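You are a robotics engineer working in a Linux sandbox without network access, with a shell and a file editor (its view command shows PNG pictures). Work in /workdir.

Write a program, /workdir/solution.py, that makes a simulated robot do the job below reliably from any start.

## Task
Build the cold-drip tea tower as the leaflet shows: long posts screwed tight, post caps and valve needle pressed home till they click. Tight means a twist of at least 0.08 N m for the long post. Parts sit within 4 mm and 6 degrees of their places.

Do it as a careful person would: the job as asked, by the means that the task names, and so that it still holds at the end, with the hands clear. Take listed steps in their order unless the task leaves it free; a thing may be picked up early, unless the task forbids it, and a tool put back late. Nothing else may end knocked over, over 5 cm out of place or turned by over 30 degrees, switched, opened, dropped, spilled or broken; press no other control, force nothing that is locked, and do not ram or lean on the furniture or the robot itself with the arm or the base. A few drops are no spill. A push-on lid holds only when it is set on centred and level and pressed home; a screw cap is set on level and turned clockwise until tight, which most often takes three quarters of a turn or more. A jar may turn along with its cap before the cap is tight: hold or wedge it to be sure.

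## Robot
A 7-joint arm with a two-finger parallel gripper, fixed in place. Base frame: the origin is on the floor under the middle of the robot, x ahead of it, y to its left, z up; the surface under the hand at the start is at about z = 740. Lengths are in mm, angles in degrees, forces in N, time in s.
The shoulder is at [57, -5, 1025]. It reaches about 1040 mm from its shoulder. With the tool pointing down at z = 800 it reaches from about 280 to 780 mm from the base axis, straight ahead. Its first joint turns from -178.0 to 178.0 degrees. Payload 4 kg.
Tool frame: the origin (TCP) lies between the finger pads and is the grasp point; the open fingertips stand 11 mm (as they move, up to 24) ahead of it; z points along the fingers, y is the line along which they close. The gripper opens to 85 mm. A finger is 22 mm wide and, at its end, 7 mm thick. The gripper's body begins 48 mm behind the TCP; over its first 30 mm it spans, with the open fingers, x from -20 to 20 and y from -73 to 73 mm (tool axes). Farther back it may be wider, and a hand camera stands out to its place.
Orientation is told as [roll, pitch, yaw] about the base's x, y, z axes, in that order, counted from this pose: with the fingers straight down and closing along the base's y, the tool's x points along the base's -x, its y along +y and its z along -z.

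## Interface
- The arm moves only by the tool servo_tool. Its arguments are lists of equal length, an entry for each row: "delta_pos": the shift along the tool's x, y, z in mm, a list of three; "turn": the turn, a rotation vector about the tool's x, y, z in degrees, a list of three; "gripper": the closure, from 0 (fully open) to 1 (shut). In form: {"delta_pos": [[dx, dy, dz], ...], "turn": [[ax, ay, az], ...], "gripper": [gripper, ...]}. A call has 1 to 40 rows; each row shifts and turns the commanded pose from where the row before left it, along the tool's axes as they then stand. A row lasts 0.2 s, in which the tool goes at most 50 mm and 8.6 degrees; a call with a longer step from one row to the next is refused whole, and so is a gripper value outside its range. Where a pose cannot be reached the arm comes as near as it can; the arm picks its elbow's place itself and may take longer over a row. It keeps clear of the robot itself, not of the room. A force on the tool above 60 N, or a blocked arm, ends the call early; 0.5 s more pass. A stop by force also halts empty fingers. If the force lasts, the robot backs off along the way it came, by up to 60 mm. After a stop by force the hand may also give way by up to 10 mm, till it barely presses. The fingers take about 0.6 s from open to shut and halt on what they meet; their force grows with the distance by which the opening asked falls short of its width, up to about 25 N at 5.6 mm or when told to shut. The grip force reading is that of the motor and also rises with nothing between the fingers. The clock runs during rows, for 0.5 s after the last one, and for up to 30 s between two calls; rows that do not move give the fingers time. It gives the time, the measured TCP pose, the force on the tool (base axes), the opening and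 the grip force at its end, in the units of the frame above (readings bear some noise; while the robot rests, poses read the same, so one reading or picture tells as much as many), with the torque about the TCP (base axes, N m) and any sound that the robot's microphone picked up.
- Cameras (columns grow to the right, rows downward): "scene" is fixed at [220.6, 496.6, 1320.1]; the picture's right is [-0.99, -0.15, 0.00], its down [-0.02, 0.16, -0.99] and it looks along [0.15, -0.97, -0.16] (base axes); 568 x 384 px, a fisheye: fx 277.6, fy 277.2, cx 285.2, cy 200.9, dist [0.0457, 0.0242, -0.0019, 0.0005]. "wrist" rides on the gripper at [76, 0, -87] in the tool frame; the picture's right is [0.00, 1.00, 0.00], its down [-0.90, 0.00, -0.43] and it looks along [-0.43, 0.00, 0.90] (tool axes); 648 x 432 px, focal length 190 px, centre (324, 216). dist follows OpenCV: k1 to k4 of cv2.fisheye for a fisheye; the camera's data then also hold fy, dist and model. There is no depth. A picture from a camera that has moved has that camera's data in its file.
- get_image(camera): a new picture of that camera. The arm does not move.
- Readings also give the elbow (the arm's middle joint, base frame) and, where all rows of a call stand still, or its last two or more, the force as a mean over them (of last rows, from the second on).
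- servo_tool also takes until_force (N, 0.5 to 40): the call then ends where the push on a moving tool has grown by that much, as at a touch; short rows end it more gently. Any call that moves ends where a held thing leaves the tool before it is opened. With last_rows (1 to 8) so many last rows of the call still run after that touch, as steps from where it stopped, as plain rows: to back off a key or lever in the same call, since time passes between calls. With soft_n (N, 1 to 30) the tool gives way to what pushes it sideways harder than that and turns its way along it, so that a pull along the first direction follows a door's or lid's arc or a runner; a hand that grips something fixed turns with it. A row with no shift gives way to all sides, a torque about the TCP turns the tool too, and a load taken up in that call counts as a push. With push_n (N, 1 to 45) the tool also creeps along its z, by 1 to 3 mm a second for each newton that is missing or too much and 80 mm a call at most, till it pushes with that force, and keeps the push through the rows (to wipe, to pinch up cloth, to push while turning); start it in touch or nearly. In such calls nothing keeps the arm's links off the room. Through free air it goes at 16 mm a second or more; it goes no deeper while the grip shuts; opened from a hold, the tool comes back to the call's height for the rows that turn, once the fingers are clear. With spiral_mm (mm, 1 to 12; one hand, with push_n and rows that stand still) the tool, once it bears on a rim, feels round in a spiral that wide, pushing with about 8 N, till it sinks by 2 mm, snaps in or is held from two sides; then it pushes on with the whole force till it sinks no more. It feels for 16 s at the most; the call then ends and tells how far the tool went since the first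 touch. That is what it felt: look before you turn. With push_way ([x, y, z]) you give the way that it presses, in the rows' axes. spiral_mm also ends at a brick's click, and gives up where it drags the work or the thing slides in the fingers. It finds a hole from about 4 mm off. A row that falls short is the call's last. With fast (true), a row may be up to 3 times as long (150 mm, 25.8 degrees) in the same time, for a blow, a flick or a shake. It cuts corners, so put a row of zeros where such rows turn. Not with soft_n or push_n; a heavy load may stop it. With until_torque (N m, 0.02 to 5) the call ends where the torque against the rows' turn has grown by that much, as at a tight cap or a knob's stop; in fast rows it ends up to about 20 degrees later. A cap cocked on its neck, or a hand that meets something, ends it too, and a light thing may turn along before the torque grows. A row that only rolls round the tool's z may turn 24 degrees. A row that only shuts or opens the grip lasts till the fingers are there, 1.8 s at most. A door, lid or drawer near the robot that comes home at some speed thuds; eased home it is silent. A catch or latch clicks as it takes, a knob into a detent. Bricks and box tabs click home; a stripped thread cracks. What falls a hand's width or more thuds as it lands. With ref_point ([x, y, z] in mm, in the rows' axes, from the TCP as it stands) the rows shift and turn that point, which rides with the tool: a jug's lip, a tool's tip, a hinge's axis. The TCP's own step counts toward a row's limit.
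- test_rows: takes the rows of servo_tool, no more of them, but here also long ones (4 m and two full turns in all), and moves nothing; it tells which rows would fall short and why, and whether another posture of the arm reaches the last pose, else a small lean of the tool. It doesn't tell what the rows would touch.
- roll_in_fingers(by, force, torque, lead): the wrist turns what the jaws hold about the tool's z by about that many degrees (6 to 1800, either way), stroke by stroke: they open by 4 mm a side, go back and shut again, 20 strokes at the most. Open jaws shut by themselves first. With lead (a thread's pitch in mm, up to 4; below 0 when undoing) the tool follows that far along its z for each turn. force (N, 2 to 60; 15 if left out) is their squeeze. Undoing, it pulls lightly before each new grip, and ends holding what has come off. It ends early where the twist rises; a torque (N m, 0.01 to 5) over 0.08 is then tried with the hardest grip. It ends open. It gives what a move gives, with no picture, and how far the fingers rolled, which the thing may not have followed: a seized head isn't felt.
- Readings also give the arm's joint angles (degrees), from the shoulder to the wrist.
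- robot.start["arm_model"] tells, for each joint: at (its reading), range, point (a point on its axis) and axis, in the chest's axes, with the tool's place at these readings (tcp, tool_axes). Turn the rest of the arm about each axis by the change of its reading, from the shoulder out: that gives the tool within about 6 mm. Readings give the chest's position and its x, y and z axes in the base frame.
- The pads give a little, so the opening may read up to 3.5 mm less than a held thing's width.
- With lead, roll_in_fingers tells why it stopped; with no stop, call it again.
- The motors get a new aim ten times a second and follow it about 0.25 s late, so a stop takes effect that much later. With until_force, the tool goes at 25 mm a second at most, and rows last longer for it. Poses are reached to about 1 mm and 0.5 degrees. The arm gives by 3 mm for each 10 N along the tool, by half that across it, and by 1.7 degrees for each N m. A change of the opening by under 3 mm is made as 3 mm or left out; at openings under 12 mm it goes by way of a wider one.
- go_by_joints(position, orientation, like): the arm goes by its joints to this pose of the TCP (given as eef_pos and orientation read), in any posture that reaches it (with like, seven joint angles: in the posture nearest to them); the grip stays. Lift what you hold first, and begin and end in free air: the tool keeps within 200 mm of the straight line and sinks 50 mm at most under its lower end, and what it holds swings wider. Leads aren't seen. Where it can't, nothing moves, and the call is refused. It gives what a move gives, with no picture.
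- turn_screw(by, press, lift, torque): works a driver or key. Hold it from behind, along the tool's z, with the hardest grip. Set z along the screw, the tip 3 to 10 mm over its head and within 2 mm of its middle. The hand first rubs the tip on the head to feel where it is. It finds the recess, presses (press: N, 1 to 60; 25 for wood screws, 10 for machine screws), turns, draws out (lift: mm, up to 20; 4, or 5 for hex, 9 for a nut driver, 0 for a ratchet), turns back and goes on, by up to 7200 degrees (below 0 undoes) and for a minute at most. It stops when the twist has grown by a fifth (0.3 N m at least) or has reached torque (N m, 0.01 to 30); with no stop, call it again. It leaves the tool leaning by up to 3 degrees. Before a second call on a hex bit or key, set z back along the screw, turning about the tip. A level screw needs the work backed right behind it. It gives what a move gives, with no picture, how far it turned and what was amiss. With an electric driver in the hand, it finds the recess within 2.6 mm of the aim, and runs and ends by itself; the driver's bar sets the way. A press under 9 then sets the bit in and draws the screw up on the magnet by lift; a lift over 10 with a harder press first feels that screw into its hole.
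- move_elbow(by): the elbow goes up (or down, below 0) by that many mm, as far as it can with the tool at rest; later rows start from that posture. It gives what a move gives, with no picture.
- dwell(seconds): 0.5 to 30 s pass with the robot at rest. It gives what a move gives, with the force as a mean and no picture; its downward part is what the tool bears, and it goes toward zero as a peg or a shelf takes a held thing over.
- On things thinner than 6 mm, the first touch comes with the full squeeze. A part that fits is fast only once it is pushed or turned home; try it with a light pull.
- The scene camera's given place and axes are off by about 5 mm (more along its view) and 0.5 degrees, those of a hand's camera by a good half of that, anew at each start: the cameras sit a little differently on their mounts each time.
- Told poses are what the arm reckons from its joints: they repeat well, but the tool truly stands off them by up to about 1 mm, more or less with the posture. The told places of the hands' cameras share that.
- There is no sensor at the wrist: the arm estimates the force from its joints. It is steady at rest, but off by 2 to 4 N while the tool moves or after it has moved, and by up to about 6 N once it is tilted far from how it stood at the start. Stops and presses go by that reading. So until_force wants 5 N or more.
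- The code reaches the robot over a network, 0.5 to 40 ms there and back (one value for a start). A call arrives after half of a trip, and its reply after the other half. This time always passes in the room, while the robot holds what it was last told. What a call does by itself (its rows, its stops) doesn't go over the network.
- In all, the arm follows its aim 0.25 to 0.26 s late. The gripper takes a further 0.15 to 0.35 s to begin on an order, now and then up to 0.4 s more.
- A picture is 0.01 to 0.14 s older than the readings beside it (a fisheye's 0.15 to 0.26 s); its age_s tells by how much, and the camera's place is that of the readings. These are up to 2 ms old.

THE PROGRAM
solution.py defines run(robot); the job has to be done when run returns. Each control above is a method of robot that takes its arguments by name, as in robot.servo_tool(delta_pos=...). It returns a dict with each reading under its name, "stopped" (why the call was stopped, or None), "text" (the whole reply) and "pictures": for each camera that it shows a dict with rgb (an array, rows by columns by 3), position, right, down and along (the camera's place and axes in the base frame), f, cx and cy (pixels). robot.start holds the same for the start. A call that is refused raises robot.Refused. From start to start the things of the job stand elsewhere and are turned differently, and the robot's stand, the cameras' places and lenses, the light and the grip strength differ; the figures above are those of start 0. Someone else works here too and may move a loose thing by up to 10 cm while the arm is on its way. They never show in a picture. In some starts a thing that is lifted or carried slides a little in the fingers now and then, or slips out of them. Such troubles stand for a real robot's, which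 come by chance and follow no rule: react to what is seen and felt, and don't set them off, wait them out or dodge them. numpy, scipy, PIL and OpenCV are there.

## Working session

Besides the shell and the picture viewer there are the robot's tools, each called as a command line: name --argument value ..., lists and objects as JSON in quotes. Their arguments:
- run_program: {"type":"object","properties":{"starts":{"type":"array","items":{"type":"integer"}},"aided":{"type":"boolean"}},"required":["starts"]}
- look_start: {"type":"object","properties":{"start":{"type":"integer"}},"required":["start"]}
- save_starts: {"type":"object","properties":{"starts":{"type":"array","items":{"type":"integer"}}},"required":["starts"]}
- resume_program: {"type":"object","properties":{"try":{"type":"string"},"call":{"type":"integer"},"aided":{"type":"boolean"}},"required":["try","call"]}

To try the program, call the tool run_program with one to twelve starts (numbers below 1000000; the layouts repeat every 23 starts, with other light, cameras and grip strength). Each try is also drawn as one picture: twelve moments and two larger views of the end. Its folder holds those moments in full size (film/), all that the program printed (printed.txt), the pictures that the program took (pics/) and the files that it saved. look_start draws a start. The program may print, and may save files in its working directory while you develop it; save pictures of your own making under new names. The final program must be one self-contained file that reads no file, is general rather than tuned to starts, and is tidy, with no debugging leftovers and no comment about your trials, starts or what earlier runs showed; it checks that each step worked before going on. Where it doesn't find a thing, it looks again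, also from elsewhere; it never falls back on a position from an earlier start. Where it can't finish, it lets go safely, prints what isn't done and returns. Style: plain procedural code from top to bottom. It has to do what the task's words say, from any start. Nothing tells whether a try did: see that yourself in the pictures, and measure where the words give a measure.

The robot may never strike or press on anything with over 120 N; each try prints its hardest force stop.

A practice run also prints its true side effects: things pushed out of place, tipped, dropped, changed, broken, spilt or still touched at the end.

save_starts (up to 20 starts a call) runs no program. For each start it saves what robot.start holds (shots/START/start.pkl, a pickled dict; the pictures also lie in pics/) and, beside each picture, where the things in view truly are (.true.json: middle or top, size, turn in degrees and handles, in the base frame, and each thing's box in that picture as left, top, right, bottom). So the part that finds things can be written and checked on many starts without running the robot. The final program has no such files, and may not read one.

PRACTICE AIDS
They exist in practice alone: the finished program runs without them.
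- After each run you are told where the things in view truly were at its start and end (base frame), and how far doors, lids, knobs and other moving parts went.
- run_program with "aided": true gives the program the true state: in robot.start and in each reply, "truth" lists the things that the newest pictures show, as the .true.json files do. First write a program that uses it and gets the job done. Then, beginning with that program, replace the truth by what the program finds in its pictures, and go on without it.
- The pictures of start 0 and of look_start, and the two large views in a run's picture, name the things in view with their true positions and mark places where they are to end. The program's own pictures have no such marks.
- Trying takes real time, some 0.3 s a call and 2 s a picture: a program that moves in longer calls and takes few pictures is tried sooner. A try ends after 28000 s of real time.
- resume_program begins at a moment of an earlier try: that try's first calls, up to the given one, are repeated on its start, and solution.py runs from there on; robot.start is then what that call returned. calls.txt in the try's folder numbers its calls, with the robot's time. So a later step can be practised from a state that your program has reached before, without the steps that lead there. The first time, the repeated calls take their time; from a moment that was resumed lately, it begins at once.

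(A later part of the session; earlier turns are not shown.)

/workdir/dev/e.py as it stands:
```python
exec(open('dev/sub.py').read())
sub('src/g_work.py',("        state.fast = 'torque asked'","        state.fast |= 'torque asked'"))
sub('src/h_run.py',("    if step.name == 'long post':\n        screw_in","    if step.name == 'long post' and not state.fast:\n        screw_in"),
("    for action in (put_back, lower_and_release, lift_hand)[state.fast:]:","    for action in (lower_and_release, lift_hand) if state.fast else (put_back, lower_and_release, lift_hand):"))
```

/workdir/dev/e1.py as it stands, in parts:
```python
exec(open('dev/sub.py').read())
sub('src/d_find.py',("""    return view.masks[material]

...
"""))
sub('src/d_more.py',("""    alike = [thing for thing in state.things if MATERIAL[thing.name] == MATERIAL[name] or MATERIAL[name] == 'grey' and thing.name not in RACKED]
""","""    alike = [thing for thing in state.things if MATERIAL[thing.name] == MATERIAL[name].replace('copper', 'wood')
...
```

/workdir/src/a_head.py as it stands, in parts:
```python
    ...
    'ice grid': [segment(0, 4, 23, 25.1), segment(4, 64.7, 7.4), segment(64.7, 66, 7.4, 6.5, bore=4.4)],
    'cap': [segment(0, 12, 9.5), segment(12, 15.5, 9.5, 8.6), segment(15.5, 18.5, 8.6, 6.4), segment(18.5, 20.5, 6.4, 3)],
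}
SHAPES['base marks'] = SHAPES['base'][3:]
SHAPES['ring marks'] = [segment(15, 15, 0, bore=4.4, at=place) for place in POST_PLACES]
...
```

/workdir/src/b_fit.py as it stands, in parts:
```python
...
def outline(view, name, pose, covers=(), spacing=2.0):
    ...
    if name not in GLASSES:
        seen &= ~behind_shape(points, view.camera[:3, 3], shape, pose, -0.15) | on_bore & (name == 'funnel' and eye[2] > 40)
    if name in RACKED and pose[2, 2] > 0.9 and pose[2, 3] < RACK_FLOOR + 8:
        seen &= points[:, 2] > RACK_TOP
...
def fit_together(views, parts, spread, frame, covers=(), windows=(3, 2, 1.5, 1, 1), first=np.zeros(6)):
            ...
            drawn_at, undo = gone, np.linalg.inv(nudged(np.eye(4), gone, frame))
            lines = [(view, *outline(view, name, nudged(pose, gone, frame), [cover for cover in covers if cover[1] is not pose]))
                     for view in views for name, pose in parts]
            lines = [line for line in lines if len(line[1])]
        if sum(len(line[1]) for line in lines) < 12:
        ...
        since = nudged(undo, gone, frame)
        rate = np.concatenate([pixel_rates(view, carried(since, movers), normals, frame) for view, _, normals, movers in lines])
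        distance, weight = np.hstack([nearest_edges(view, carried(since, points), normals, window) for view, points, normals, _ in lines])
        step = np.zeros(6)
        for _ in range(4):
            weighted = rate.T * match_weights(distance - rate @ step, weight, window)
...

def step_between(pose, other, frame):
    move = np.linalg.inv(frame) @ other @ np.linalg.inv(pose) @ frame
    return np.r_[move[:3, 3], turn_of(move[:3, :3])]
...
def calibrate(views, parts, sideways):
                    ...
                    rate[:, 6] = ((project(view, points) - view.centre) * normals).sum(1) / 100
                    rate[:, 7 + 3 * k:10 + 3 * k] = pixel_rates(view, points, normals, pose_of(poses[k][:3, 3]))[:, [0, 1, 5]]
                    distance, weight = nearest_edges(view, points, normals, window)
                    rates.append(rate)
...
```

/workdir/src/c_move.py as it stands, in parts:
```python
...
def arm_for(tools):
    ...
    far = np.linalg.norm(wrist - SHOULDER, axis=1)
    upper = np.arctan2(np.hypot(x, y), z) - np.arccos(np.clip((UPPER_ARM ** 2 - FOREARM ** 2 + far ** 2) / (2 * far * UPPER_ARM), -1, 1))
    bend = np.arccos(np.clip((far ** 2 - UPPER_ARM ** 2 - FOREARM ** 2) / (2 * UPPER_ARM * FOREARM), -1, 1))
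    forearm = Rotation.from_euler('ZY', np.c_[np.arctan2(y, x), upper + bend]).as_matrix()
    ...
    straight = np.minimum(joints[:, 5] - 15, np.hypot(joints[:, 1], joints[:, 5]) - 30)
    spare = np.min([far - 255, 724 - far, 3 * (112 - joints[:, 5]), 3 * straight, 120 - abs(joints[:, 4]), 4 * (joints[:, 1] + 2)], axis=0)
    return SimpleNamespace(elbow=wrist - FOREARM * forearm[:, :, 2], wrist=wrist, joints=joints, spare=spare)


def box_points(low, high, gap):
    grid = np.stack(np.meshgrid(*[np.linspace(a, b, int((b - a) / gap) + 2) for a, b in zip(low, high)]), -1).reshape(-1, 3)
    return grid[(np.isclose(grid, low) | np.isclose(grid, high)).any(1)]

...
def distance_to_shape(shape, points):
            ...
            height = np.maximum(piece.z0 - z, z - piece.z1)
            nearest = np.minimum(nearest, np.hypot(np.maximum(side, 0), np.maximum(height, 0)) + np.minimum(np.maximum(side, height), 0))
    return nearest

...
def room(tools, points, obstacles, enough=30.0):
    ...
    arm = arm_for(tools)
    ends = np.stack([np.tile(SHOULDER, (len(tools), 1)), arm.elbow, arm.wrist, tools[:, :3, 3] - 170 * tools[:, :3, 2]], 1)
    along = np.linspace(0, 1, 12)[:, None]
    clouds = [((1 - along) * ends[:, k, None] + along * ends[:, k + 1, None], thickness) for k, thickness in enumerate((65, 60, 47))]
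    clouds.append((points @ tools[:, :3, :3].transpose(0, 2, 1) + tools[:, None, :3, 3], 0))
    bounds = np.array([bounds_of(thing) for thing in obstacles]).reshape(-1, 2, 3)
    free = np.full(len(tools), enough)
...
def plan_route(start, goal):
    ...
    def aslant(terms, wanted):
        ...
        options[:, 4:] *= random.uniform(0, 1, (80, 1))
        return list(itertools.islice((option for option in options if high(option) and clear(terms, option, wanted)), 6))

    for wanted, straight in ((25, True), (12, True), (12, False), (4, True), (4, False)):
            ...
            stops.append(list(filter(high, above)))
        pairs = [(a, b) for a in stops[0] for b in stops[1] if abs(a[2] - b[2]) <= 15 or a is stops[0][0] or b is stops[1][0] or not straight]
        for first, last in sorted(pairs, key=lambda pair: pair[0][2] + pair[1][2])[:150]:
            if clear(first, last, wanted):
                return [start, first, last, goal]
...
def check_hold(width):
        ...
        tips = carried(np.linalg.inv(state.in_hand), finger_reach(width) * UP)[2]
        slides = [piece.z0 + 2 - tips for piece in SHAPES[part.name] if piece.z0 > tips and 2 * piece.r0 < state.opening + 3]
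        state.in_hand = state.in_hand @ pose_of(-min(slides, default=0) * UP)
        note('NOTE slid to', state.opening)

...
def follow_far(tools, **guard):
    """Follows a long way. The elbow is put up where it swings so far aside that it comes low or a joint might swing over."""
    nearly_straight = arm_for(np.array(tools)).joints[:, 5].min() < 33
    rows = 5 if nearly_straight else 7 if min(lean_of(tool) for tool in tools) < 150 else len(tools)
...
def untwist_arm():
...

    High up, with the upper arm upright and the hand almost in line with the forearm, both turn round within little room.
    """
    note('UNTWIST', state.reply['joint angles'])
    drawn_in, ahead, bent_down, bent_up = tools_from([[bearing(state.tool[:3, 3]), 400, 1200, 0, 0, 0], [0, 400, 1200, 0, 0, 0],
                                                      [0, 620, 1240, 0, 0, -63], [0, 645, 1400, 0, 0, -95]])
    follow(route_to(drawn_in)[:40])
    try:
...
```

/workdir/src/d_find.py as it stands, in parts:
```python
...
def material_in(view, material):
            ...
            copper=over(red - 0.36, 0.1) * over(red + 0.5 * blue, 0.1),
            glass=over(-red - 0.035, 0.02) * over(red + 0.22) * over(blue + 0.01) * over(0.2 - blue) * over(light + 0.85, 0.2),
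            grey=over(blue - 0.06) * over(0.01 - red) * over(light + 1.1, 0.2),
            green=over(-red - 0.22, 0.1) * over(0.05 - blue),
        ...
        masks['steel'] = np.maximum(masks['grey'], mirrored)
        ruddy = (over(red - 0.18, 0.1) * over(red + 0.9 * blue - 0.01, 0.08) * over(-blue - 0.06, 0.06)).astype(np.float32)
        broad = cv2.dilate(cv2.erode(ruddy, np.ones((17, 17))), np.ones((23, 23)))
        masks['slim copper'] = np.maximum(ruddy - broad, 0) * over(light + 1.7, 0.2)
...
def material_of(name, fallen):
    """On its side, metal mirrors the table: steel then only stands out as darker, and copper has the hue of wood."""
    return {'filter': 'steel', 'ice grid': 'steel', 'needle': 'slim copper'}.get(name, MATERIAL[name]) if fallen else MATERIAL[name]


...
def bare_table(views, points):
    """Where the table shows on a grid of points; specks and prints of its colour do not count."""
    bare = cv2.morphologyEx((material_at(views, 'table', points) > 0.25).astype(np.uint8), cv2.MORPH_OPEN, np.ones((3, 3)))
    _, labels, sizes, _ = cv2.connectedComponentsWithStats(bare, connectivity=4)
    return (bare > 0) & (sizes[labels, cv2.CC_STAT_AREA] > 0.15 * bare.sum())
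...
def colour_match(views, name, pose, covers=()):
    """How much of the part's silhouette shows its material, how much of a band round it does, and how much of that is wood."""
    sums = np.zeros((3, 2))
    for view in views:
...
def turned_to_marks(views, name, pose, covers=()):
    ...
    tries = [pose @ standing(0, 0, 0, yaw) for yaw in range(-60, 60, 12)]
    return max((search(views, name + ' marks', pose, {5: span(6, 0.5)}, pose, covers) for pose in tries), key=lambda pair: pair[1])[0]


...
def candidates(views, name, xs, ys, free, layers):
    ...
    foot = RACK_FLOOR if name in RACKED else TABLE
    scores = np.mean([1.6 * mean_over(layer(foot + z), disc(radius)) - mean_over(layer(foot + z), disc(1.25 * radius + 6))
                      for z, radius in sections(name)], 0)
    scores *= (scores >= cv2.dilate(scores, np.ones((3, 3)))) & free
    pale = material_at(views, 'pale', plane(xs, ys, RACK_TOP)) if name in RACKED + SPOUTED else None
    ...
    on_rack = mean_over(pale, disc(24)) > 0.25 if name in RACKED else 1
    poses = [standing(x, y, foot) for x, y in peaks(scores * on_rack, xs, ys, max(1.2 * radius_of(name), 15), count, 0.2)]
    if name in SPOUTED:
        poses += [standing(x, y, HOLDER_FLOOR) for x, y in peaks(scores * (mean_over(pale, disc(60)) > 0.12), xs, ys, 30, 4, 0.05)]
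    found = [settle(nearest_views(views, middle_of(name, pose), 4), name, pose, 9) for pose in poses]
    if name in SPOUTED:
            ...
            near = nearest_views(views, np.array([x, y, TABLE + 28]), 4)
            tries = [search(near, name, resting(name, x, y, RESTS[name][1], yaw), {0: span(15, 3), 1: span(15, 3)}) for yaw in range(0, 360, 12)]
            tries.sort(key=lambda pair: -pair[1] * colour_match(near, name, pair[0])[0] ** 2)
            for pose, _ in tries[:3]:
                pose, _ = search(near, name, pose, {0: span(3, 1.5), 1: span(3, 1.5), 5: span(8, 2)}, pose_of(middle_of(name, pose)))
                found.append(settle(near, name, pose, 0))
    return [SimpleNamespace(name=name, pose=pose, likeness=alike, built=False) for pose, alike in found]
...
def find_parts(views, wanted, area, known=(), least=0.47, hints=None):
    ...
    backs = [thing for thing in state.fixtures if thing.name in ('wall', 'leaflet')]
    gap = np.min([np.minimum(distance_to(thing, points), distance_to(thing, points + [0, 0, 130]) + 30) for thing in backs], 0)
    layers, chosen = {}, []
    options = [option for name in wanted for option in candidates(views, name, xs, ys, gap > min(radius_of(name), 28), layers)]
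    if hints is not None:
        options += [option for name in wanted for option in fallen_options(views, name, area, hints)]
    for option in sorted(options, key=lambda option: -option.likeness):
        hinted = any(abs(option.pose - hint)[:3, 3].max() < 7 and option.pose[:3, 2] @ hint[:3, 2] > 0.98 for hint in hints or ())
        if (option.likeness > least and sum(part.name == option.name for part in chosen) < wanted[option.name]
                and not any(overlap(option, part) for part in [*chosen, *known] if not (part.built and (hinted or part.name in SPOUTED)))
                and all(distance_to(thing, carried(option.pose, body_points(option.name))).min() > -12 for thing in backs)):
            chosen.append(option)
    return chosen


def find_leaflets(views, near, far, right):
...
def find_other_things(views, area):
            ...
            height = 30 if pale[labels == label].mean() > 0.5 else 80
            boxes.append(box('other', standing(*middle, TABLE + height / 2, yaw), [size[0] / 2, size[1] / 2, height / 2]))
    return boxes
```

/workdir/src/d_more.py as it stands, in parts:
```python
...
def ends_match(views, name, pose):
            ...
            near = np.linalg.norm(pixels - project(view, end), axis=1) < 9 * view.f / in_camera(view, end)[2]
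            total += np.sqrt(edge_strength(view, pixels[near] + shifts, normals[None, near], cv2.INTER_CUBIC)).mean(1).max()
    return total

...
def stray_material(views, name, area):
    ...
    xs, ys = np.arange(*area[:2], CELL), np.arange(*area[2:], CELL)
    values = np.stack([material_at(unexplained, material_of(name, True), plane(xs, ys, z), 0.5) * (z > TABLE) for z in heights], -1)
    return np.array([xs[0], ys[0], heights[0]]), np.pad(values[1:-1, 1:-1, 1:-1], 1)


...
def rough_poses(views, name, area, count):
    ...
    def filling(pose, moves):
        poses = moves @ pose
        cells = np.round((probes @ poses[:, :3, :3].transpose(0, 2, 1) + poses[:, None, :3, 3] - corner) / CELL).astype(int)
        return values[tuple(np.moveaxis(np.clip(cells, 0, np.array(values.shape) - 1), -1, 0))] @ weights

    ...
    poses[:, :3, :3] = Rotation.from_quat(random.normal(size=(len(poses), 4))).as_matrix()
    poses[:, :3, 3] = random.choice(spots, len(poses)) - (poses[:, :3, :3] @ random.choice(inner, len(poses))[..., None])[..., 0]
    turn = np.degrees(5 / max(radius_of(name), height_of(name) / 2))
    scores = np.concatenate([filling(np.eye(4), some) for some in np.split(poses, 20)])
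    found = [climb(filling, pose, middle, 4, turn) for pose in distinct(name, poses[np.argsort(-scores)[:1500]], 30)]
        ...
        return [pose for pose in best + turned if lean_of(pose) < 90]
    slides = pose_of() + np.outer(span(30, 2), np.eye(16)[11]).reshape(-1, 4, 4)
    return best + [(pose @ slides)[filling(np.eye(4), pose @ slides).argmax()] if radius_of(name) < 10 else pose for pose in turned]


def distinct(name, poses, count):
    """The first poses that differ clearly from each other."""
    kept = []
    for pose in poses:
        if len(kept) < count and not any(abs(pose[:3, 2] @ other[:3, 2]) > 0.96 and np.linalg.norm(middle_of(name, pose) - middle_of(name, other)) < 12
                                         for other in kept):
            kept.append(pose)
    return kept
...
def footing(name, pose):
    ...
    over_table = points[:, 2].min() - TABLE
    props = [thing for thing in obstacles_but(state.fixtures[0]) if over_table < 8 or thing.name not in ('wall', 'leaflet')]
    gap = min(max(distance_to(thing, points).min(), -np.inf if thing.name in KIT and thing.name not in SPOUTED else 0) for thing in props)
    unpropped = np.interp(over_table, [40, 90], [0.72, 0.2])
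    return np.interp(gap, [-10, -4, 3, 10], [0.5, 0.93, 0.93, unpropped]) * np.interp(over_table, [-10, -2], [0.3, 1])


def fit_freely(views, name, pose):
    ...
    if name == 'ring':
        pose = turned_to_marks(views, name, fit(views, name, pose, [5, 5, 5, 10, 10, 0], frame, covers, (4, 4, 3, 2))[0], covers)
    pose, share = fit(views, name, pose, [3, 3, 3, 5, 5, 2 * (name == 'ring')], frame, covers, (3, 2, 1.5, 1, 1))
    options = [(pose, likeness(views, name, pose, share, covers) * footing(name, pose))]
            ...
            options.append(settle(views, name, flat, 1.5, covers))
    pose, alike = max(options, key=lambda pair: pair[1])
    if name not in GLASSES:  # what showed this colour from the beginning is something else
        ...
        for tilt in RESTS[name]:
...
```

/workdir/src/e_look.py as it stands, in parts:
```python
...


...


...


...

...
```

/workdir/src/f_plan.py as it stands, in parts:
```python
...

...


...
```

```bash
cd /workdir; cat dev/sub.py; cat > /tmp/t1.py <<'EOF'
exec(open('dev/sub.py').read())
sub('src/a_head.py',
("""    'cap': [segment(0, 12, 9.5), segment(12, 15.5, 9.5, 8.6), segment(15.5, 18.5, 8.6, 6.4), segment(18.5, 20.5, 6.4, 3)],
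""","""    'cap': [segment(0, 12, 9.5), segment(12, 15.5, 9.5, 8.6), segment(15.5, 18.5, 8.6, 6.4),
            segment(18.5, 20.5, 6.4, 3)],
"""))
sub('src/b_fit.py',
("""        seen &= ~behind_shape(points, view.camera[:3, 3], shape, pose, -0.15) | on_bore & (name == 'funnel' and eye[2] > 40)
""","""        open_to_view = on_bore & (name == 'funnel' and eye[2] > 40)
        seen &= ~behind_shape(points, view.camera[:3, 3], shape, pose, -0.15) | open_to_view
"""),
("""            lines = [(view, *outline(view, name, nudged(pose, gone, frame), [cover for cover in covers if cover[1] is not pose]))
""","""            lines = [(view, *outline(view, name, nudged(pose, gone, frame),
                                     [cover for cover in covers if cover[1] is not pose]))
"""),
("""        rate = np.concatenate([pixel_rates(view, carried(since, movers), normals, frame) for view, _, normals, movers in lines])
""","""        rate = np.concatenate([pixel_rates(view, carried(since, movers), normals, frame)
                               for view, _, normals, movers in lines])
"""),
("""        distance, weight = np.hstack([nearest_edges(view, carried(since, points), normals, window) for view, points, normals, _ in lines])
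""","""        distance, weight = np.hstack([nearest_edges(view, carried(since, points), normals, window)
                                      for view, points, normals, _ in lines])
"""),
("""                    rate[:, 7 + 3 * k:10 + 3 * k] = pixel_rates(view, points, normals, pose_of(poses[k][:3, 3]))[:, [0, 1, 5]]
""","""                    own = pixel_rates(view, points, normals, pose_of(poses[k][:3, 3]))
                    rate[:, 7 + 3 * k:10 + 3 * k] = own[:, [0, 1, 5]]
"""))
sub('src/c_move.py',
("""    upper = np.arctan2(np.hypot(x, y), z) - np.arccos(np.clip((UPPER_ARM ** 2 - FOREARM ** 2 + far ** 2) / (2 * far * UPPER_ARM), -1, 1))
""","""    lifted = np.arccos(np.clip((UPPER_ARM ** 2 - FOREARM ** 2 + far ** 2) / (2 * far * UPPER_ARM), -1, 1))
    upper = np.arctan2(np.hypot(x, y), z) - lifted
"""),
("""    spare = np.min([far - 255, 724 - far, 3 * (112 - joints[:, 5]), 3 * straight, 120 - abs(joints[:, 4]), 4 * (joints[:, 1] + 2)], axis=0)
""","""    spare = np.min([far - 255, 724 - far, 3 * (112 - joints[:, 5]), 3 * straight, 120 - abs(joints[:, 4]),
                    4 * (joints[:, 1] + 2)], axis=0)
"""),
("""    grid = np.stack(np.meshgrid(*[np.linspace(a, b, int((b - a) / gap) + 2) for a, b in zip(low, high)]), -1).reshape(-1, 3)
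""","""    edges = [np.linspace(a, b, int((b - a) / gap) + 2) for a, b in zip(low, high)]
    grid = np.stack(np.meshgrid(*edges), -1).reshape(-1, 3)
"""),
("""            nearest = np.minimum(nearest, np.hypot(np.maximum(side, 0), np.maximum(height, 0)) + np.minimum(np.maximum(side, height), 0))
""","""            outside = np.hypot(np.maximum(side, 0), np.maximum(height, 0))
            nearest = np.minimum(nearest, outside + np.minimum(np.maximum(side, height), 0))
"""),
("""    ends = np.stack([np.tile(SHOULDER, (len(tools), 1)), arm.elbow, arm.wrist, tools[:, :3, 3] - 170 * tools[:, :3, 2]], 1)
""","""    flange = tools[:, :3, 3] - 170 * tools[:, :3, 2]
    ends = np.stack([np.tile(SHOULDER, (len(tools), 1)), arm.elbow, arm.wrist, flange], 1)
"""),
("""    clouds = [((1 - along) * ends[:, k, None] + along * ends[:, k + 1, None], thickness) for k, thickness in enumerate((65, 60, 47))]
""","""    clouds = [((1 - along) * ends[:, k, None] + along * ends[:, k + 1, None], thickness)
              for k, thickness in enumerate((65, 60, 47))]
"""),
("""        return list(itertools.islice((option for option in options if high(option) and clear(terms, option, wanted)), 6))
""","""        good = (option for option in options if high(option) and clear(terms, option, wanted))
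        return list(itertools.islice(good, 6))
"""),
("""        pairs = [(a, b) for a in stops[0] for b in stops[1] if abs(a[2] - b[2]) <= 15 or a is stops[0][0] or b is stops[1][0] or not straight]
""","""        pairs = [(a, b) for a in stops[0] for b in stops[1]
                 if abs(a[2] - b[2]) <= 15 or a is stops[0][0] or b is stops[1][0] or not straight]
"""),
("""        slides = [piece.z0 + 2 - tips for piece in SHAPES[part.name] if piece.z0 > tips and 2 * piece.r0 < state.opening + 3]
""","""        slides = [piece.z0 + 2 - tips for piece in SHAPES[part.name]
                  if piece.z0 > tips and 2 * piece.r0 < state.opening + 3]
"""),
('''    """Follows a long way. The elbow is put up where it swings so far aside that it comes low or a joint might swing over."""
''','''    """Follows a long way. The elbow is put up where it strays so far that it comes low or a joint might swing over."""
'''),
("""    High up, with the upper arm upright and the hand almost in line with the forearm, both turn round within little room.
""","""    High up, with the upper arm upright and the hand almost in line with the forearm, both turn round in little room.
"""),
("""    drawn_in, ahead, bent_down, bent_up = tools_from([[bearing(state.tool[:3, 3]), 400, 1200, 0, 0, 0], [0, 400, 1200, 0, 0, 0],
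                                                      [0, 620, 1240, 0, 0, -63], [0, 645, 1400, 0, 0, -95]])
""","""    drawn_in, ahead = tools_from([[bearing(state.tool[:3, 3]), 400, 1200, 0, 0, 0], [0, 400, 1200, 0, 0, 0]])
    bent_down, bent_up = tools_from([[0, 620, 1240, 0, 0, -63], [0, 645, 1400, 0, 0, -95]])
"""))
sub('src/d_find.py',
("""            glass=over(-red - 0.035, 0.02) * over(red + 0.22) * over(blue + 0.01) * over(0.2 - blue) * over(light + 0.85, 0.2),
""","""            glass=(over(-red - 0.035, 0.02) * over(red + 0.22) * over(blue + 0.01) * over(0.2 - blue)
                   * over(light + 0.85, 0.2)),
"""),
("""        ruddy = (over(red - 0.18, 0.1) * over(red + 0.9 * blue - 0.01, 0.08) * over(-blue - 0.06, 0.06)).astype(np.float32)
""","""        ruddy = np.float32(over(red - 0.18, 0.1) * over(red + 0.9 * blue - 0.01, 0.08) * over(-blue - 0.06, 0.06))
"""),
("""    return {'filter': 'steel', 'ice grid': 'steel', 'needle': 'slim copper'}.get(name, MATERIAL[name]) if fallen else MATERIAL[name]
""","""    mirroring = {'filter': 'steel', 'ice grid': 'steel', 'needle': 'slim copper'}
    return mirroring[name] if fallen and name in mirroring else MATERIAL[name]
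"""),
("""    bare = cv2.morphologyEx((material_at(views, 'table', points) > 0.25).astype(np.uint8), cv2.MORPH_OPEN, np.ones((3, 3)))
""","""    bare = (material_at(views, 'table', points) > 0.25).astype(np.uint8)
    bare = cv2.morphologyEx(bare, cv2.MORPH_OPEN, np.ones((3, 3)))
"""),
('''    """How much of the part's silhouette shows its material, how much of a band round it does, and how much of that is wood."""
''','''    """The shares of the part's material in its silhouette and in a band round it, and of wood in that band."""
'''),
("""    return max((search(views, name + ' marks', pose, {5: span(6, 0.5)}, pose, covers) for pose in tries), key=lambda pair: pair[1])[0]
""","""    return best_of(search(views, name + ' marks', pose, {5: span(6, 0.5)}, pose, covers) for pose in tries)[0]
"""),
("""    scores = np.mean([1.6 * mean_over(layer(foot + z), disc(radius)) - mean_over(layer(foot + z), disc(1.25 * radius + 6))
                      for z, radius in sections(name)], 0)
""","""    scores = np.mean([1.6 * mean_over(layer(foot + z), disc(radius))
                      - mean_over(layer(foot + z), disc(1.25 * radius + 6)) for z, radius in sections(name)], 0)
"""),
("""    poses = [standing(x, y, foot) for x, y in peaks(scores * on_rack, xs, ys, max(1.2 * radius_of(name), 15), count, 0.2)]
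""","""    apart = max(1.2 * radius_of(name), 15)
    poses = [standing(x, y, foot) for x, y in peaks(scores * on_rack, xs, ys, apart, count, 0.2)]
"""),
("""        poses += [standing(x, y, HOLDER_FLOOR) for x, y in peaks(scores * (mean_over(pale, disc(60)) > 0.12), xs, ys, 30, 4, 0.05)]
""","""        in_holder = mean_over(pale, disc(60)) > 0.12
        poses += [standing(x, y, HOLDER_FLOOR) for x, y in peaks(scores * in_holder, xs, ys, 30, 4, 0.05)]
"""),
("""            tries = [search(near, name, resting(name, x, y, RESTS[name][1], yaw), {0: span(15, 3), 1: span(15, 3)}) for yaw in range(0, 360, 12)]
""","""            tries = [search(near, name, resting(name, x, y, RESTS[name][1], yaw), {0: span(15, 3), 1: span(15, 3)})
                     for yaw in range(0, 360, 12)]
"""),
("""                pose, _ = search(near, name, pose, {0: span(3, 1.5), 1: span(3, 1.5), 5: span(8, 2)}, pose_of(middle_of(name, pose)))
""","""                ranges = {0: span(3, 1.5), 1: span(3, 1.5), 5: span(8, 2)}
                pose, _ = search(near, name, pose, ranges, pose_of(middle_of(name, pose)))
"""),
("""    gap = np.min([np.minimum(distance_to(thing, points), distance_to(thing, points + [0, 0, 130]) + 30) for thing in backs], 0)
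""","""    gap = np.min([np.minimum(distance_to(thing, points), distance_to(thing, points + [0, 0, 130]) + 30)
                  for thing in backs], 0)
"""),
("""    options = [option for name in wanted for option in candidates(views, name, xs, ys, gap > min(radius_of(name), 28), layers)]
""","""    options = [option for name in wanted
               for option in candidates(views, name, xs, ys, gap > min(radius_of(name), 28), layers)]
"""),
("""        hinted = any(abs(option.pose - hint)[:3, 3].max() < 7 and option.pose[:3, 2] @ hint[:3, 2] > 0.98 for hint in hints or ())
        if (option.likeness > least and sum(part.name == option.name for part in chosen) < wanted[option.name]
                and not any(overlap(option, part) for part in [*chosen, *known] if not (part.built and (hinted or part.name in SPOUTED)))
                and all(distance_to(thing, carried(option.pose, body_points(option.name))).min() > -12 for thing in backs)):
""","""        hinted = any(abs(option.pose - hint)[:3, 3].max() < 7 and option.pose[:3, 2] @ hint[:3, 2] > 0.98
                     for hint in hints or ())
        solid = [part for part in [*chosen, *known] if not (part.built and (hinted or part.name in SPOUTED))]
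        body = carried(option.pose, body_points(option.name))
        if (option.likeness > least and sum(part.name == option.name for part in chosen) < wanted[option.name]
                and not any(overlap(option, part) for part in solid)
                and all(distance_to(thing, body).min() > -12 for thing in backs)):
"""),
("""            boxes.append(box('other', standing(*middle, TABLE + height / 2, yaw), [size[0] / 2, size[1] / 2, height / 2]))
""","""            boxes.append(box('other', standing(*middle, TABLE + height / 2, yaw), np.r_[size, height] / 2))
"""))
sub('src/b_fit.py',
("""def step_between(pose, other, frame):
""","""def best_of(pairs):
    \"\"\"The (pose, score) pair with the highest score.\"\"\"
    return max(pairs, key=lambda pair: pair[1])


def step_between(pose, other, frame):
"""))
sub('src/d_more.py',
("""            total += np.sqrt(edge_strength(view, pixels[near] + shifts, normals[None, near], cv2.INTER_CUBIC)).mean(1).max()
""","""            strength = edge_strength(view, pixels[near] + shifts, normals[None, near], cv2.INTER_CUBIC)
            total += np.sqrt(strength).mean(1).max()
"""),
("""    values = np.stack([material_at(unexplained, material_of(name, True), plane(xs, ys, z), 0.5) * (z > TABLE) for z in heights], -1)
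""","""    values = np.stack([material_at(unexplained, material_of(name, True), plane(xs, ys, z), 0.5) * (z > TABLE)
                       for z in heights], -1)
"""),
("""        cells = np.round((probes @ poses[:, :3, :3].transpose(0, 2, 1) + poses[:, None, :3, 3] - corner) / CELL).astype(int)
""","""        points = probes @ poses[:, :3, :3].transpose(0, 2, 1) + poses[:, None, :3, 3]
        cells = np.round((points - corner) / CELL).astype(int)
"""),
("""    poses[:, :3, 3] = random.choice(spots, len(poses)) - (poses[:, :3, :3] @ random.choice(inner, len(poses))[..., None])[..., 0]
""","""    poses[:, :3, 3] = random.choice(spots, len(poses))
    poses[:, :3, 3] -= (poses[:, :3, :3] @ random.choice(inner, len(poses))[..., None])[..., 0]
"""),
("""    slides = pose_of() + np.outer(span(30, 2), np.eye(16)[11]).reshape(-1, 4, 4)
    return best + [(pose @ slides)[filling(np.eye(4), pose @ slides).argmax()] if radius_of(name) < 10 else pose for pose in turned]
""","""    if radius_of(name) < 10:
        slides = np.array([pose_of(slide * UP) for slide in span(30, 2)])
        turned = [(pose @ slides)[filling(np.eye(4), pose @ slides).argmax()] for pose in turned]
    return best + turned
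"""),
("""    kept = []
    for pose in poses:
        if len(kept) < count and not any(abs(pose[:3, 2] @ other[:3, 2]) > 0.96 and np.linalg.norm(middle_of(name, pose) - middle_of(name, other)) < 12
                                         for other in kept):
""","""    def alike(pose, other):
        parallel = abs(pose[:3, 2] @ other[:3, 2]) > 0.96
        return parallel and np.linalg.norm(middle_of(name, pose) - middle_of(name, other)) < 12

    kept = []
    for pose in poses:
        if len(kept) < count and not any(alike(pose, other) for other in kept):
"""),
("""    props = [thing for thing in obstacles_but(state.fixtures[0]) if over_table < 8 or thing.name not in ('wall', 'leaflet')]
    gap = min(max(distance_to(thing, points).min(), -np.inf if thing.name in KIT and thing.name not in SPOUTED else 0) for thing in props)
""","""    props = [thing for thing in obstacles_but(state.fixtures[0])
             if over_table < 8 or thing.name not in ('wall', 'leaflet')]
    gap = min(max(distance_to(thing, points).min(), -np.inf if thing.name in KIT and thing.name not in SPOUTED else 0)
              for thing in props)
"""),
("""        pose = turned_to_marks(views, name, fit(views, name, pose, [5, 5, 5, 10, 10, 0], frame, covers, (4, 4, 3, 2))[0], covers)
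""","""        pose, _ = fit(views, name, pose, [5, 5, 5, 10, 10, 0], frame, covers, (4, 4, 3, 2))
        pose = turned_to_marks(views, name, pose, covers)
"""),
("""    pose, alike = max(options, key=lambda pair: pair[1])
""","""    pose, alike = best_of(options)
"""),
("""        alike *= np.interp(colour_match(nearest_views(state.first_views, middle_of(name, pose), 4), name, pose)[0], [0.35, 0.65], [1, 0.4])
""","""        before = colour_match(nearest_views(state.first_views, middle_of(name, pose), 4), name, pose)[0]
        alike *= np.interp(before, [0.35, 0.65], [1, 0.4])
"""),
("""        starts.append(climb(lambda at, moves: outline_scores(near, name, at, moves, covers), pose, middle, 2, np.degrees(3 / size)))
""","""        starts.append(climb(lambda at, moves: outline_scores(near, name, at, moves, covers),
                            pose, middle, 2, np.degrees(3 / size)))
"""))
sub('src/e_look.py',
("""        if room(tool[None], points, obstacles_but() + state.maybe_there)[0] >= 26 and (low or carried(tool, points)[:, 2].min() > safe_height() - 2):
""","""        high_enough = low or carried(tool, points)[:, 2].min() > safe_height() - 2
        if high_enough and room(tool[None], points, obstacles_but() + state.maybe_there)[0] >= 26:
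"""),
("""    rows = ((390, 0, np.linspace(right, 280, 4)), (490, 14, np.linspace(500, right + 40, 5)), (650, 22, np.linspace(right + 20, 260, 4)))
""","""    rows = ((390, 0, np.linspace(right, 280, 4)), (490, 14, np.linspace(500, right + 40, 5)),
            (650, 22, np.linspace(right + 20, 260, 4)))
"""),
("""    return max(near, point[0] - reach), min(far, point[0] + reach), max(right, point[1] - reach), min(left, point[1] + reach)
""","""    x, y = point[:2]
    return max(near, x - reach), min(far, x + reach), max(right, y - reach), min(left, y + reach)
"""),
("""            thing.pose, _ = settle(nearest_views(views, middle_of(thing.name, thing.pose), 4), thing.name, thing.pose, 6)
""","""            near = nearest_views(views, middle_of(thing.name, thing.pose), 4)
            thing.pose, _ = settle(near, thing.name, thing.pose, 6)
"""),
('''    """Fits a needle that stands loose on the floor of the water glass and leans on its rim. Gives its pose and share."""
''','''    """Fits a needle that stands loose in the water glass and leans on its rim. Gives its pose and share."""
'''),
("""    fits = [fit(views, 'needle', pose, [2, 2, 1.5, 2, 2, 0], pose_of(middle_of('needle', pose)), covers) for pose in best]
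    return max(fits, key=lambda pair: pair[1])
""","""    return best_of(fit(views, 'needle', pose, [2, 2, 1.5, 2, 2, 0], pose_of(middle_of('needle', pose)), covers)
                   for pose in best)
"""),
("""        pose, share = max((pose, share), leaning_needle(views, seat, covers), key=lambda pair: pair[1])
""","""        pose, share = best_of([(pose, share), leaning_needle(views, seat, covers)])
"""),
('''    """Tells whether a look's score is good enough. A shadow or glare may keep it low, so less will do after setbacks."""
''','''    """Tells whether a look's score is good enough. Shadow or glare may keep it low, so less will do after setbacks."""
'''),
("""    due = [part for part in near if in_sight(view, carried(part.pose, body_points(part.name)), covers_of(part), 15).mean() > 0.8]
""","""    due = [part for part in near
           if in_sight(view, carried(part.pose, body_points(part.name)), covers_of(part), 15).mean() > 0.8]
"""))
sub('src/f_plan.py',
("""        return [(hold_of(name, tilt) @ standing(0, 0, 0, side) @ standing(0, RING_WALL, 0, aside), 0, 0.5 * abs(tilt) + 0.1 * abs(aside))
""","""        return [(hold_of(name, tilt) @ standing(0, 0, 0, side) @ standing(0, RING_WALL, 0, aside),
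                 0, 0.5 * abs(tilt) + 0.1 * abs(aside))
"""),
("""        return [(hold_of(name, side * tilt), tilt, 0) for tilt in (0, 10, 20, 32, 45, 56) for side in (1, -1)[:1 + (tilt > 0)]]
""","""        return [(hold_of(name, tilt), abs(tilt), 0) for tilt in (0, 10, -10, 20, -20, 32, -32, 45, -45, 56, -56)]
"""),
("""    band = np.concatenate([np.arange(piece.z0, piece.z1, 0.5) for piece in SHAPES[name] if abs(piece.r0 + piece.r1 - width) < 0.8])
""","""    band = np.concatenate([np.arange(piece.z0, piece.z1, 0.5) for piece in SHAPES[name]
                           if abs(piece.r0 + piece.r1 - width) < 0.8])
"""),
("""             for turn in range(-135, 136, 15) for tilt, aside in ((0, 0), (0, 4), (0, -4), (15, 0), (-15, 0), (30, 0), (-30, 0))]
""","""             for turn in range(-135, 136, 15)
             for tilt, aside in ((0, 0), (0, 4), (0, -4), (15, 0), (-15, 0), (30, 0), (-30, 0))]
"""),
("""    merit = np.where((abs(turns) <= 150 - 0.2 * leans) & (leans < MOST_LEAN) & (abs(tools[:, 2, 1]) < 0.3), 20.0, -np.inf)
""","""    possible = (abs(turns) <= 150 - 0.2 * leans) & (leans < MOST_LEAN) & (abs(tools[:, 2, 1]) < 0.3)
    merit = np.where(possible, 20.0, -np.inf)
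"""),
("""    return best_stance(name, pose, hold, GRIPS[name][1] + 8, max(over, rise_over(name, pose, hold)), things, 8.0, margin)
""","""    rise = max(over, rise_over(name, pose, hold))
    return best_stance(name, pose, hold, GRIPS[name][1] + 8, rise, things, 8.0, margin)
"""),
("""    holds = holds_of(name, lean_of(pose) > 15) + (rough_holds(pose) if name == 'cap' and abs(lean_of(seat) - lean_of(pose)) < 12 < lean_of(pose) else [])
""","""    holds = holds_of(name, lean_of(pose) > 15)
    if name == 'cap' and abs(lean_of(seat) - lean_of(pose)) < 12 < lean_of(pose):
        holds = holds + rough_holds(pose)
"""))
sub('src/g_work.py',
("""    pose, share = fit([look()], part.name, pose, spread, pose_of(state.tool[:3, 3]) if on_side else None, covers_of(part))
""","""    view = look()
    pose, share = fit([view], part.name, pose, spread, pose_of(state.tool[:3, 3]) if on_side else None, covers_of(part))
"""),
("""    if GRIPS[part.name][1] < 10 and tips < TABLE + 4.5:  # a thin rod holds only if the fingertips reach down to the table
""","""    if GRIPS[part.name][1] < 10 and tips < TABLE + 4.5:  # a thin rod holds only if the fingertips touch the table
"""),
('''    """Finds how the held part sits between the pads; it may have slid down or swung there, or been pushed up in a jam."""
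''','''    """Finds how the held part sits between the pads; it may have slid down, swung, or been pushed up in a jam."""
'''),
("""    ring = name == 'ring'

""","""    ring, was_fallen = name == 'ring', lean_of(state.held.pose) > 15

"""),
("""        swing = np.minimum(abs(steps[..., 4]) * (0.008 if jammed or lean_of(state.held.pose) > 15 else 0.03), 0.12 + 0.004 * abs(slide))
""","""        swing = np.minimum(abs(steps[..., 4]) * (0.008 if jammed or was_fallen else 0.03), 0.12 + 0.004 * abs(slide))
"""),
("""    for slide in np.arange(-6 if jammed else 0, min(31, height_of(name) - GRIPS[name][0] * (lean_of(state.held.pose) < 15)), 6):
""","""    for slide in np.arange(-6 if jammed else 0, min(31, height_of(name) - (0 if was_fallen else GRIPS[name][0])), 6):
"""),
("""    fits = [fit([view], name, expected, [0.4, 0.3 + ring, 0.4, 0.3 if ring else 0.15, 0.3, 0.7 if ring else 0], pads, windows=(2, 1.5, 1, 1))]
    fits += [fit([view], name, expected, [0.8, 0.4 + ring, 10, 0.7 if ring else 0.2, 2, 4 if ring else 0], pads, windows=(1.5, 1, 1), first=start)
""","""    firm = [0.4, 1.3, 0.4, 0.3, 0.3, 0.7] if ring else [0.4, 0.3, 0.4, 0.15, 0.3, 0]
    loose = [0.8, 1.4, 10, 0.7, 2, 4] if ring else [0.8, 0.4, 10, 0.2, 2, 0]
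    fits = [fit([view], name, expected, firm, pads, windows=(2, 1.5, 1, 1))]
    fits += [fit([view], name, expected, loose, pads, windows=(1.5, 1, 1), first=start)
"""),
("""    merits = [share - doubt(step_between(expected, pose, pads)) - 0.05 * (k > 0) for k, (pose, share) in enumerate(fits)]
""","""    merits = [share - doubt(step_between(expected, pose, pads)) - 0.05 * (k > 0)
              for k, (pose, share) in enumerate(fits)]
"""),
('''    """Corrects the tower's place and turn, as they appear at the height, by some of its parts. Tells whether they showed."""
''','''    """Corrects the tower's place and turn, as seen at the height, by some of its parts. Tells whether they showed."""
'''),
("""    step, share = fit_together([view], [(part.name, part.pose) for part in parts], np.array([spread, spread, 0.8, 0.2, 0.2, 0.5]),
                               frame, covers_near(frame[:3, 3]), windows)
""","""    step, share = fit_together([view], [(part.name, part.pose) for part in parts],
                               np.array([spread, spread, 0.8, 0.2, 0.2, 0.5]), frame, covers_near(frame[:3, 3]), windows)
"""),
("""            shift_tower(max(grid_steps({5: span(60, 1.5)}), key=lambda step: sum(
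                outline_scores(views, name, nudged(pose, step, frame), np.eye(4)[None])[0] for name, pose in marks)), frame)
""","""            turns = grid_steps({5: span(60, 1.5)})
            scores = [sum(outline_scores(views, name, nudged(pose, turn, frame), np.eye(4)[None])[0]
                          for name, pose in marks) for turn in turns]
            shift_tower(turns[np.argmax(scores)], frame)
"""),
("""    return min((part for part in tower() if part.name == step.bearer), key=lambda part: np.linalg.norm((part.pose - planned_seat(step))[:3, 3]))
""","""    bearers = [part for part in tower() if part.name == step.bearer]
    return min(bearers, key=lambda part: np.linalg.norm((part.pose - planned_seat(step))[:3, 3]))
"""),
('''    """Finds where a built glass stands within its play; it keeps near its known place unless another fits clearly better."""
''','''    """Finds where a built glass stands within its play; it keeps near its known place unless another fits better."""
'''),
("""    near, far = (fit([view], glass.name, start, [0.4, 0.4, 0, 0, 0, 0], covers=covers, windows=(1.5, 1, 1)) for start in (glass.pose, other))
""","""    near, far = (fit([view], glass.name, start, [0.4, 0.4, 0, 0, 0, 0], covers=covers, windows=(1.5, 1, 1))
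                 for start in (glass.pose, other))
"""),
('''    """Measures the tower by the parts near the seat, then a ring's posts or a bearing glass alone. Tells whether it showed."""
''','''    """Measures the tower near the seat, then a ring's posts or a bearing glass alone. Tells whether it showed."""
'''),
('''    """Measures a seat that the held part will hide: with the empty hand, from the very pose in which it will come back."""
''','''    """Measures a seat that the held part will hide: with the empty hand, from the pose in which it will come back."""
'''),
("""        merit, spin = plan_leave(state.held.name, shifted(seat, above * UP), state.in_hand, over, obstacles_but(), margin=-1.5)
""","""        merit, spin = plan_leave(state.held.name, shifted(seat, above * UP), state.in_hand, over, obstacles_but(),
                                 margin=-1.5)
"""),
("""    for above, step, gain in ((depth + 11, 4, 1), (depth + 7, 4, 0.5), (depth + 3, 4, 0.33), (depth - 4, 1, 0), (5, 2.5, 0), (-32, 1, 0)):
""","""    stages = (depth + 11, 4, 1), (depth + 7, 4, 0.5), (depth + 3, 4, 0.33), (depth - 4, 1, 0), (5, 2.5, 0), (-32, 1, 0)
    for above, step, gain in stages:
"""),
("""        pose, share = max((fit(views, part.name, start, spread, covers=covers_of(part), windows=(2, 1.5, 1, 1)) for start in starts), key=lambda pair: pair[1])
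""","""        pose, share = best_of(fit(views, part.name, start, spread, covers=covers_of(part), windows=(2, 1.5, 1, 1))
                              for start in starts)
"""))
sub('src/h_run.py',
("""    return SimpleNamespace(name=name, bearer=bearer, height=height, depth=depth, over=over or depth + 16, left=left, place=place,
                           hidden=name in ('ring', 'spreader', 'lid', *SPOUTED))
""","""    return SimpleNamespace(name=name, bearer=bearer, height=height, depth=depth, over=over or depth + 16, left=left,
                           place=place, hidden=name in ('ring', 'spreader', 'lid', *SPOUTED))
"""),
("""STEPS = ([step_of('long post', 'base', 24, 11, left=3, place=k) for k in range(3)]
         + [step_of('carafe', 'base', 24, 5), step_of('funnel', 'carafe', 95, 7), step_of('ring', 'long post', 158, 28),
            step_of('leaf glass', 'ring', 118.3, 45, over=75), step_of('filter', 'leaf glass', 133, 57),
            step_of('spreader', 'leaf glass', 183.3, 7, over=38)]
         + [step_of('short post', 'long post', 173, 13, place=k) for k in range(3)]
         + [step_of('ring', 'short post', 239, 25)]
         + [step_of('cap', 'short post', 254, 10, left=5, place=k) for k in range(3)]
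         + [step_of('water glass', 'ring', 216, 29, over=66), step_of('needle', 'water glass', 219, 11, over=103, left=5),
            step_of('ice grid', 'water glass', 258, 79), step_of('lid', 'water glass', 303, 22, over=45)])
""","""STEPS = [
    *(step_of('long post', 'base', 24, 11, left=3, place=k) for k in range(3)),
    step_of('carafe', 'base', 24, 5),
    step_of('funnel', 'carafe', 95, 7),
    step_of('ring', 'long post', 158, 28),
    step_of('leaf glass', 'ring', 118.3, 45, over=75),
    step_of('filter', 'leaf glass', 133, 57),
    step_of('spreader', 'leaf glass', 183.3, 7, over=38),
    *(step_of('short post', 'long post', 173, 13, place=k) for k in range(3)),
    step_of('ring', 'short post', 239, 25),
    *(step_of('cap', 'short post', 254, 10, left=5, place=k) for k in range(3)),
    step_of('water glass', 'ring', 216, 29, over=66),
    step_of('needle', 'water glass', 219, 11, over=103, left=5),
    step_of('ice grid', 'water glass', 258, 79),
    step_of('lid', 'water glass', 303, 22, over=45),
]
"""),
("""                spots.append((merit[k], resting(part.name, *places[k, :2], tilt, np.degrees(headings[k]) if tilt else yaw_of(part.pose))))
""","""                heading = np.degrees(headings[k]) if tilt else yaw_of(part.pose)
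                spots.append((merit[k], resting(part.name, *places[k, :2], tilt, heading)))
"""),
("""            way = abs(spot - part.pose).max() > 5 and plan_carry(part.name, part.pose, spot, 20, obstacles_but(part), takes)
""","""            elsewhere = abs(spot - part.pose).max() > 5
            way = elsewhere and plan_carry(part.name, part.pose, spot, 20, obstacles_but(part), takes)
"""),
("""    loose = [thing for thing in state.things if not thing.built and thing is not part and distance_to(thing, points).min() < 70]
""","""    loose = [thing for thing in state.things
             if not thing.built and thing is not part and distance_to(thing, points).min() < 70]
"""),
("""            tips = pose_of([x, y, TABLE + 3 + 0.2 * abs(tilt)], axes @ turn_by([0, 0, turn]) @ DOWN @ turn_by([0, tilt, 0]))
            start = tips @ pose_of(-finger_reach(0) * UP)
""","""            rotation = axes @ turn_by([0, 0, turn]) @ DOWN @ turn_by([0, tilt, 0])
            start = pose_of([x, y, TABLE + 3 + 0.2 * abs(tilt)], rotation) @ pose_of(-finger_reach(0) * UP)
"""),
("""            if arm.spare.min() > 0 and abs(arm.joints[:, 6]).max() < 150 and room(tools, hand_points(0), things).min() > 1.5:
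""","""            reached = arm.spare.min() > 0 and abs(arm.joints[:, 6]).max() < 150
            if reached and room(tools, hand_points(0), things).min() > 1.5:
"""),
("""                later = [thing for thing in obstacles_but(part) if thing.name not in KIT or thing.built or thing.name in [s.name for s in ahead[k:]]]
                later += [SimpleNamespace(name=s.name, pose=planned_seat(s)) for s in ahead[:k]]
""","""                later = [thing for thing in obstacles_but(part)
                         if thing.name not in KIT or thing.built or thing.name in [s.name for s in ahead[k:]]]
                later += [SimpleNamespace(name=s.name, pose=planned_seat(s)) for s in ahead[:k]]
"""),
("""    elif not any(put_ready(part, step, obstacles_but(part)) or bring_into_open(part) or push_free(part) or make_room_round(part)
                 for part in parts):
""","""    elif not any(put_ready(part, step, obstacles_but(part)) or bring_into_open(part) or push_free(part)
                 or make_room_round(part) for part in parts):
"""),
("""        if plan_leave(part.name, shifted(spot, above * UP), state.in_hand, 30, obstacles_but(), margin=-1.5)[0] > -np.inf:
""","""        merit, _ = plan_leave(part.name, shifted(spot, above * UP), state.in_hand, 30, obstacles_but(), margin=-1.5)
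        if merit > -np.inf:
"""))
EOF
python /tmp/t1.py; python dev/build.py final; python dev/lint.py solution.py; awk 'length>120 {print NR":"length": "$0}' solution.py; grep -n "key=lambda pair" solution.py
```

```text
def sub(p,*pairs):
    p='/workdir/src/'+p if '/' not in p else p
    s=open(p).read()
    for a,b in pairs:
        assert a in s,(p,a)
        s=s.replace(a,b)
    open(p,'w').write(s)
def cut(p,a,b,new):
    p='/workdir/src/'+p if '/' not in p else p;s=open(p).read();i=s.index(a);j=s.index(b,i+1) if b else len(s)
    open(p,'w').write(s[:i]+new+s[j:])
2307 lines; longest [120, 120, 120, 120, 121] over 130: 0
['def bring_into_open(part):', '    return any(bring_into_open(thing) for thing in sorted(loose, key=lambda thing: distance_to(thing, points).min()))', '    elif not any(put_ready(part, step, obstacles_but(part)) or bring_into_open(part) or push_free(part)']
1767:121:                                np.array([spread, spread, 0.8, 0.2, 0.2, 0.5]), frame, covers_near(frame[:3, 3]), windows)
328:    return max(pairs, key=lambda pair: pair[1])
626:        for first, last in sorted(pairs, key=lambda pair: pair[0][2] + pair[1][2])[:150]:
1068:            tries.sort(key=lambda pair: -pair[1] * colour_match(near, name, pair[0])[0] ** 2)
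1243:    found.sort(key=lambda pair: -pair[1])
1322:    fits = [fit_freely(views, name, pose) for pose, _ in sorted(starts, key=lambda pair: -pair[1])[:20]]
1324:        best = distinct(name, [pose for pose, _ in sorted(fits, key=lambda pair: -pair[1])], 4)
1740:             for _, start in sorted(starts, key=lambda pair: -pair[0])[:4]]
2053:    return [spot for _, spot in sorted(spots, key=lambda pair: -pair[0])]
```

```bash
cd /workdir; cat > /tmp/t2.py <<'EOF'
exec(open('dev/sub.py').read())
sub('src/g_work.py',
("""    step, share = fit_together([view], [(part.name, part.pose) for part in parts],
                               np.array([spread, spread, 0.8, 0.2, 0.2, 0.5]), frame, covers_near(frame[:3, 3]), windows)
""","""    bodies, spreads = [(part.name, part.pose) for part in parts], np.array([spread, spread, 0.8, 0.2, 0.2, 0.5])
    step, share = fit_together([view], bodies, spreads, frame, covers_near(frame[:3, 3]), windows)
"""))
EOF
python /tmp/t2.py; python dev/build.py final; python dev/lint.py solution.py | head -3; tail -32 solution.py; python dev/build.py dev; grep -n "^DROP_RATE" solution.py
```

```text
2307 lines; longest [120, 120, 120, 120, 120] over 130: 0
['def bring_into_open(part):', '    return any(bring_into_open(thing) for thing in sorted(loose, key=lambda thing: distance_to(thing, points).min()))', '    elif not any(put_ready(part, step, obstacles_but(part)) or bring_into_open(part) or push_free(part)']
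                raise
            state.setbacks += 1


def stand_clear(robot):
    """Sets down whatever is still held, if need be right below, and lifts the hand clear of the work."""
    def lower_and_release():
        feel_to(shifted(state.tool, [0, 0, TABLE - state.tool[2, 3]]), 6, 5.0)
        draw_back(release())

    def lift_hand():
        terms = arm_terms(state.tool)
        move(tools_from(raised(terms, max(terms[2] + 30, 1000)))[0])

    for action in (lower_and_release, lift_hand) if state.fast else (put_back, lower_and_release, lift_hand):
        try:
            if state.held or action is lift_hand:
                action()
        except (Trouble, robot.Refused) as trouble:
            print('Trouble:', trouble)


def run(robot):
    begin(robot)
    try:
        straighten_arm()
        survey()
        build(robot)
    except Exception as trouble:
        print('Stopped:', trouble)
        print('Not done:', ', '.join(step.name for step in STEPS[state.done:]))
    stand_clear(robot)
2385:DROP_RATE, DROP_SALT, DROP_STEPS = 0.0, 0, None
```

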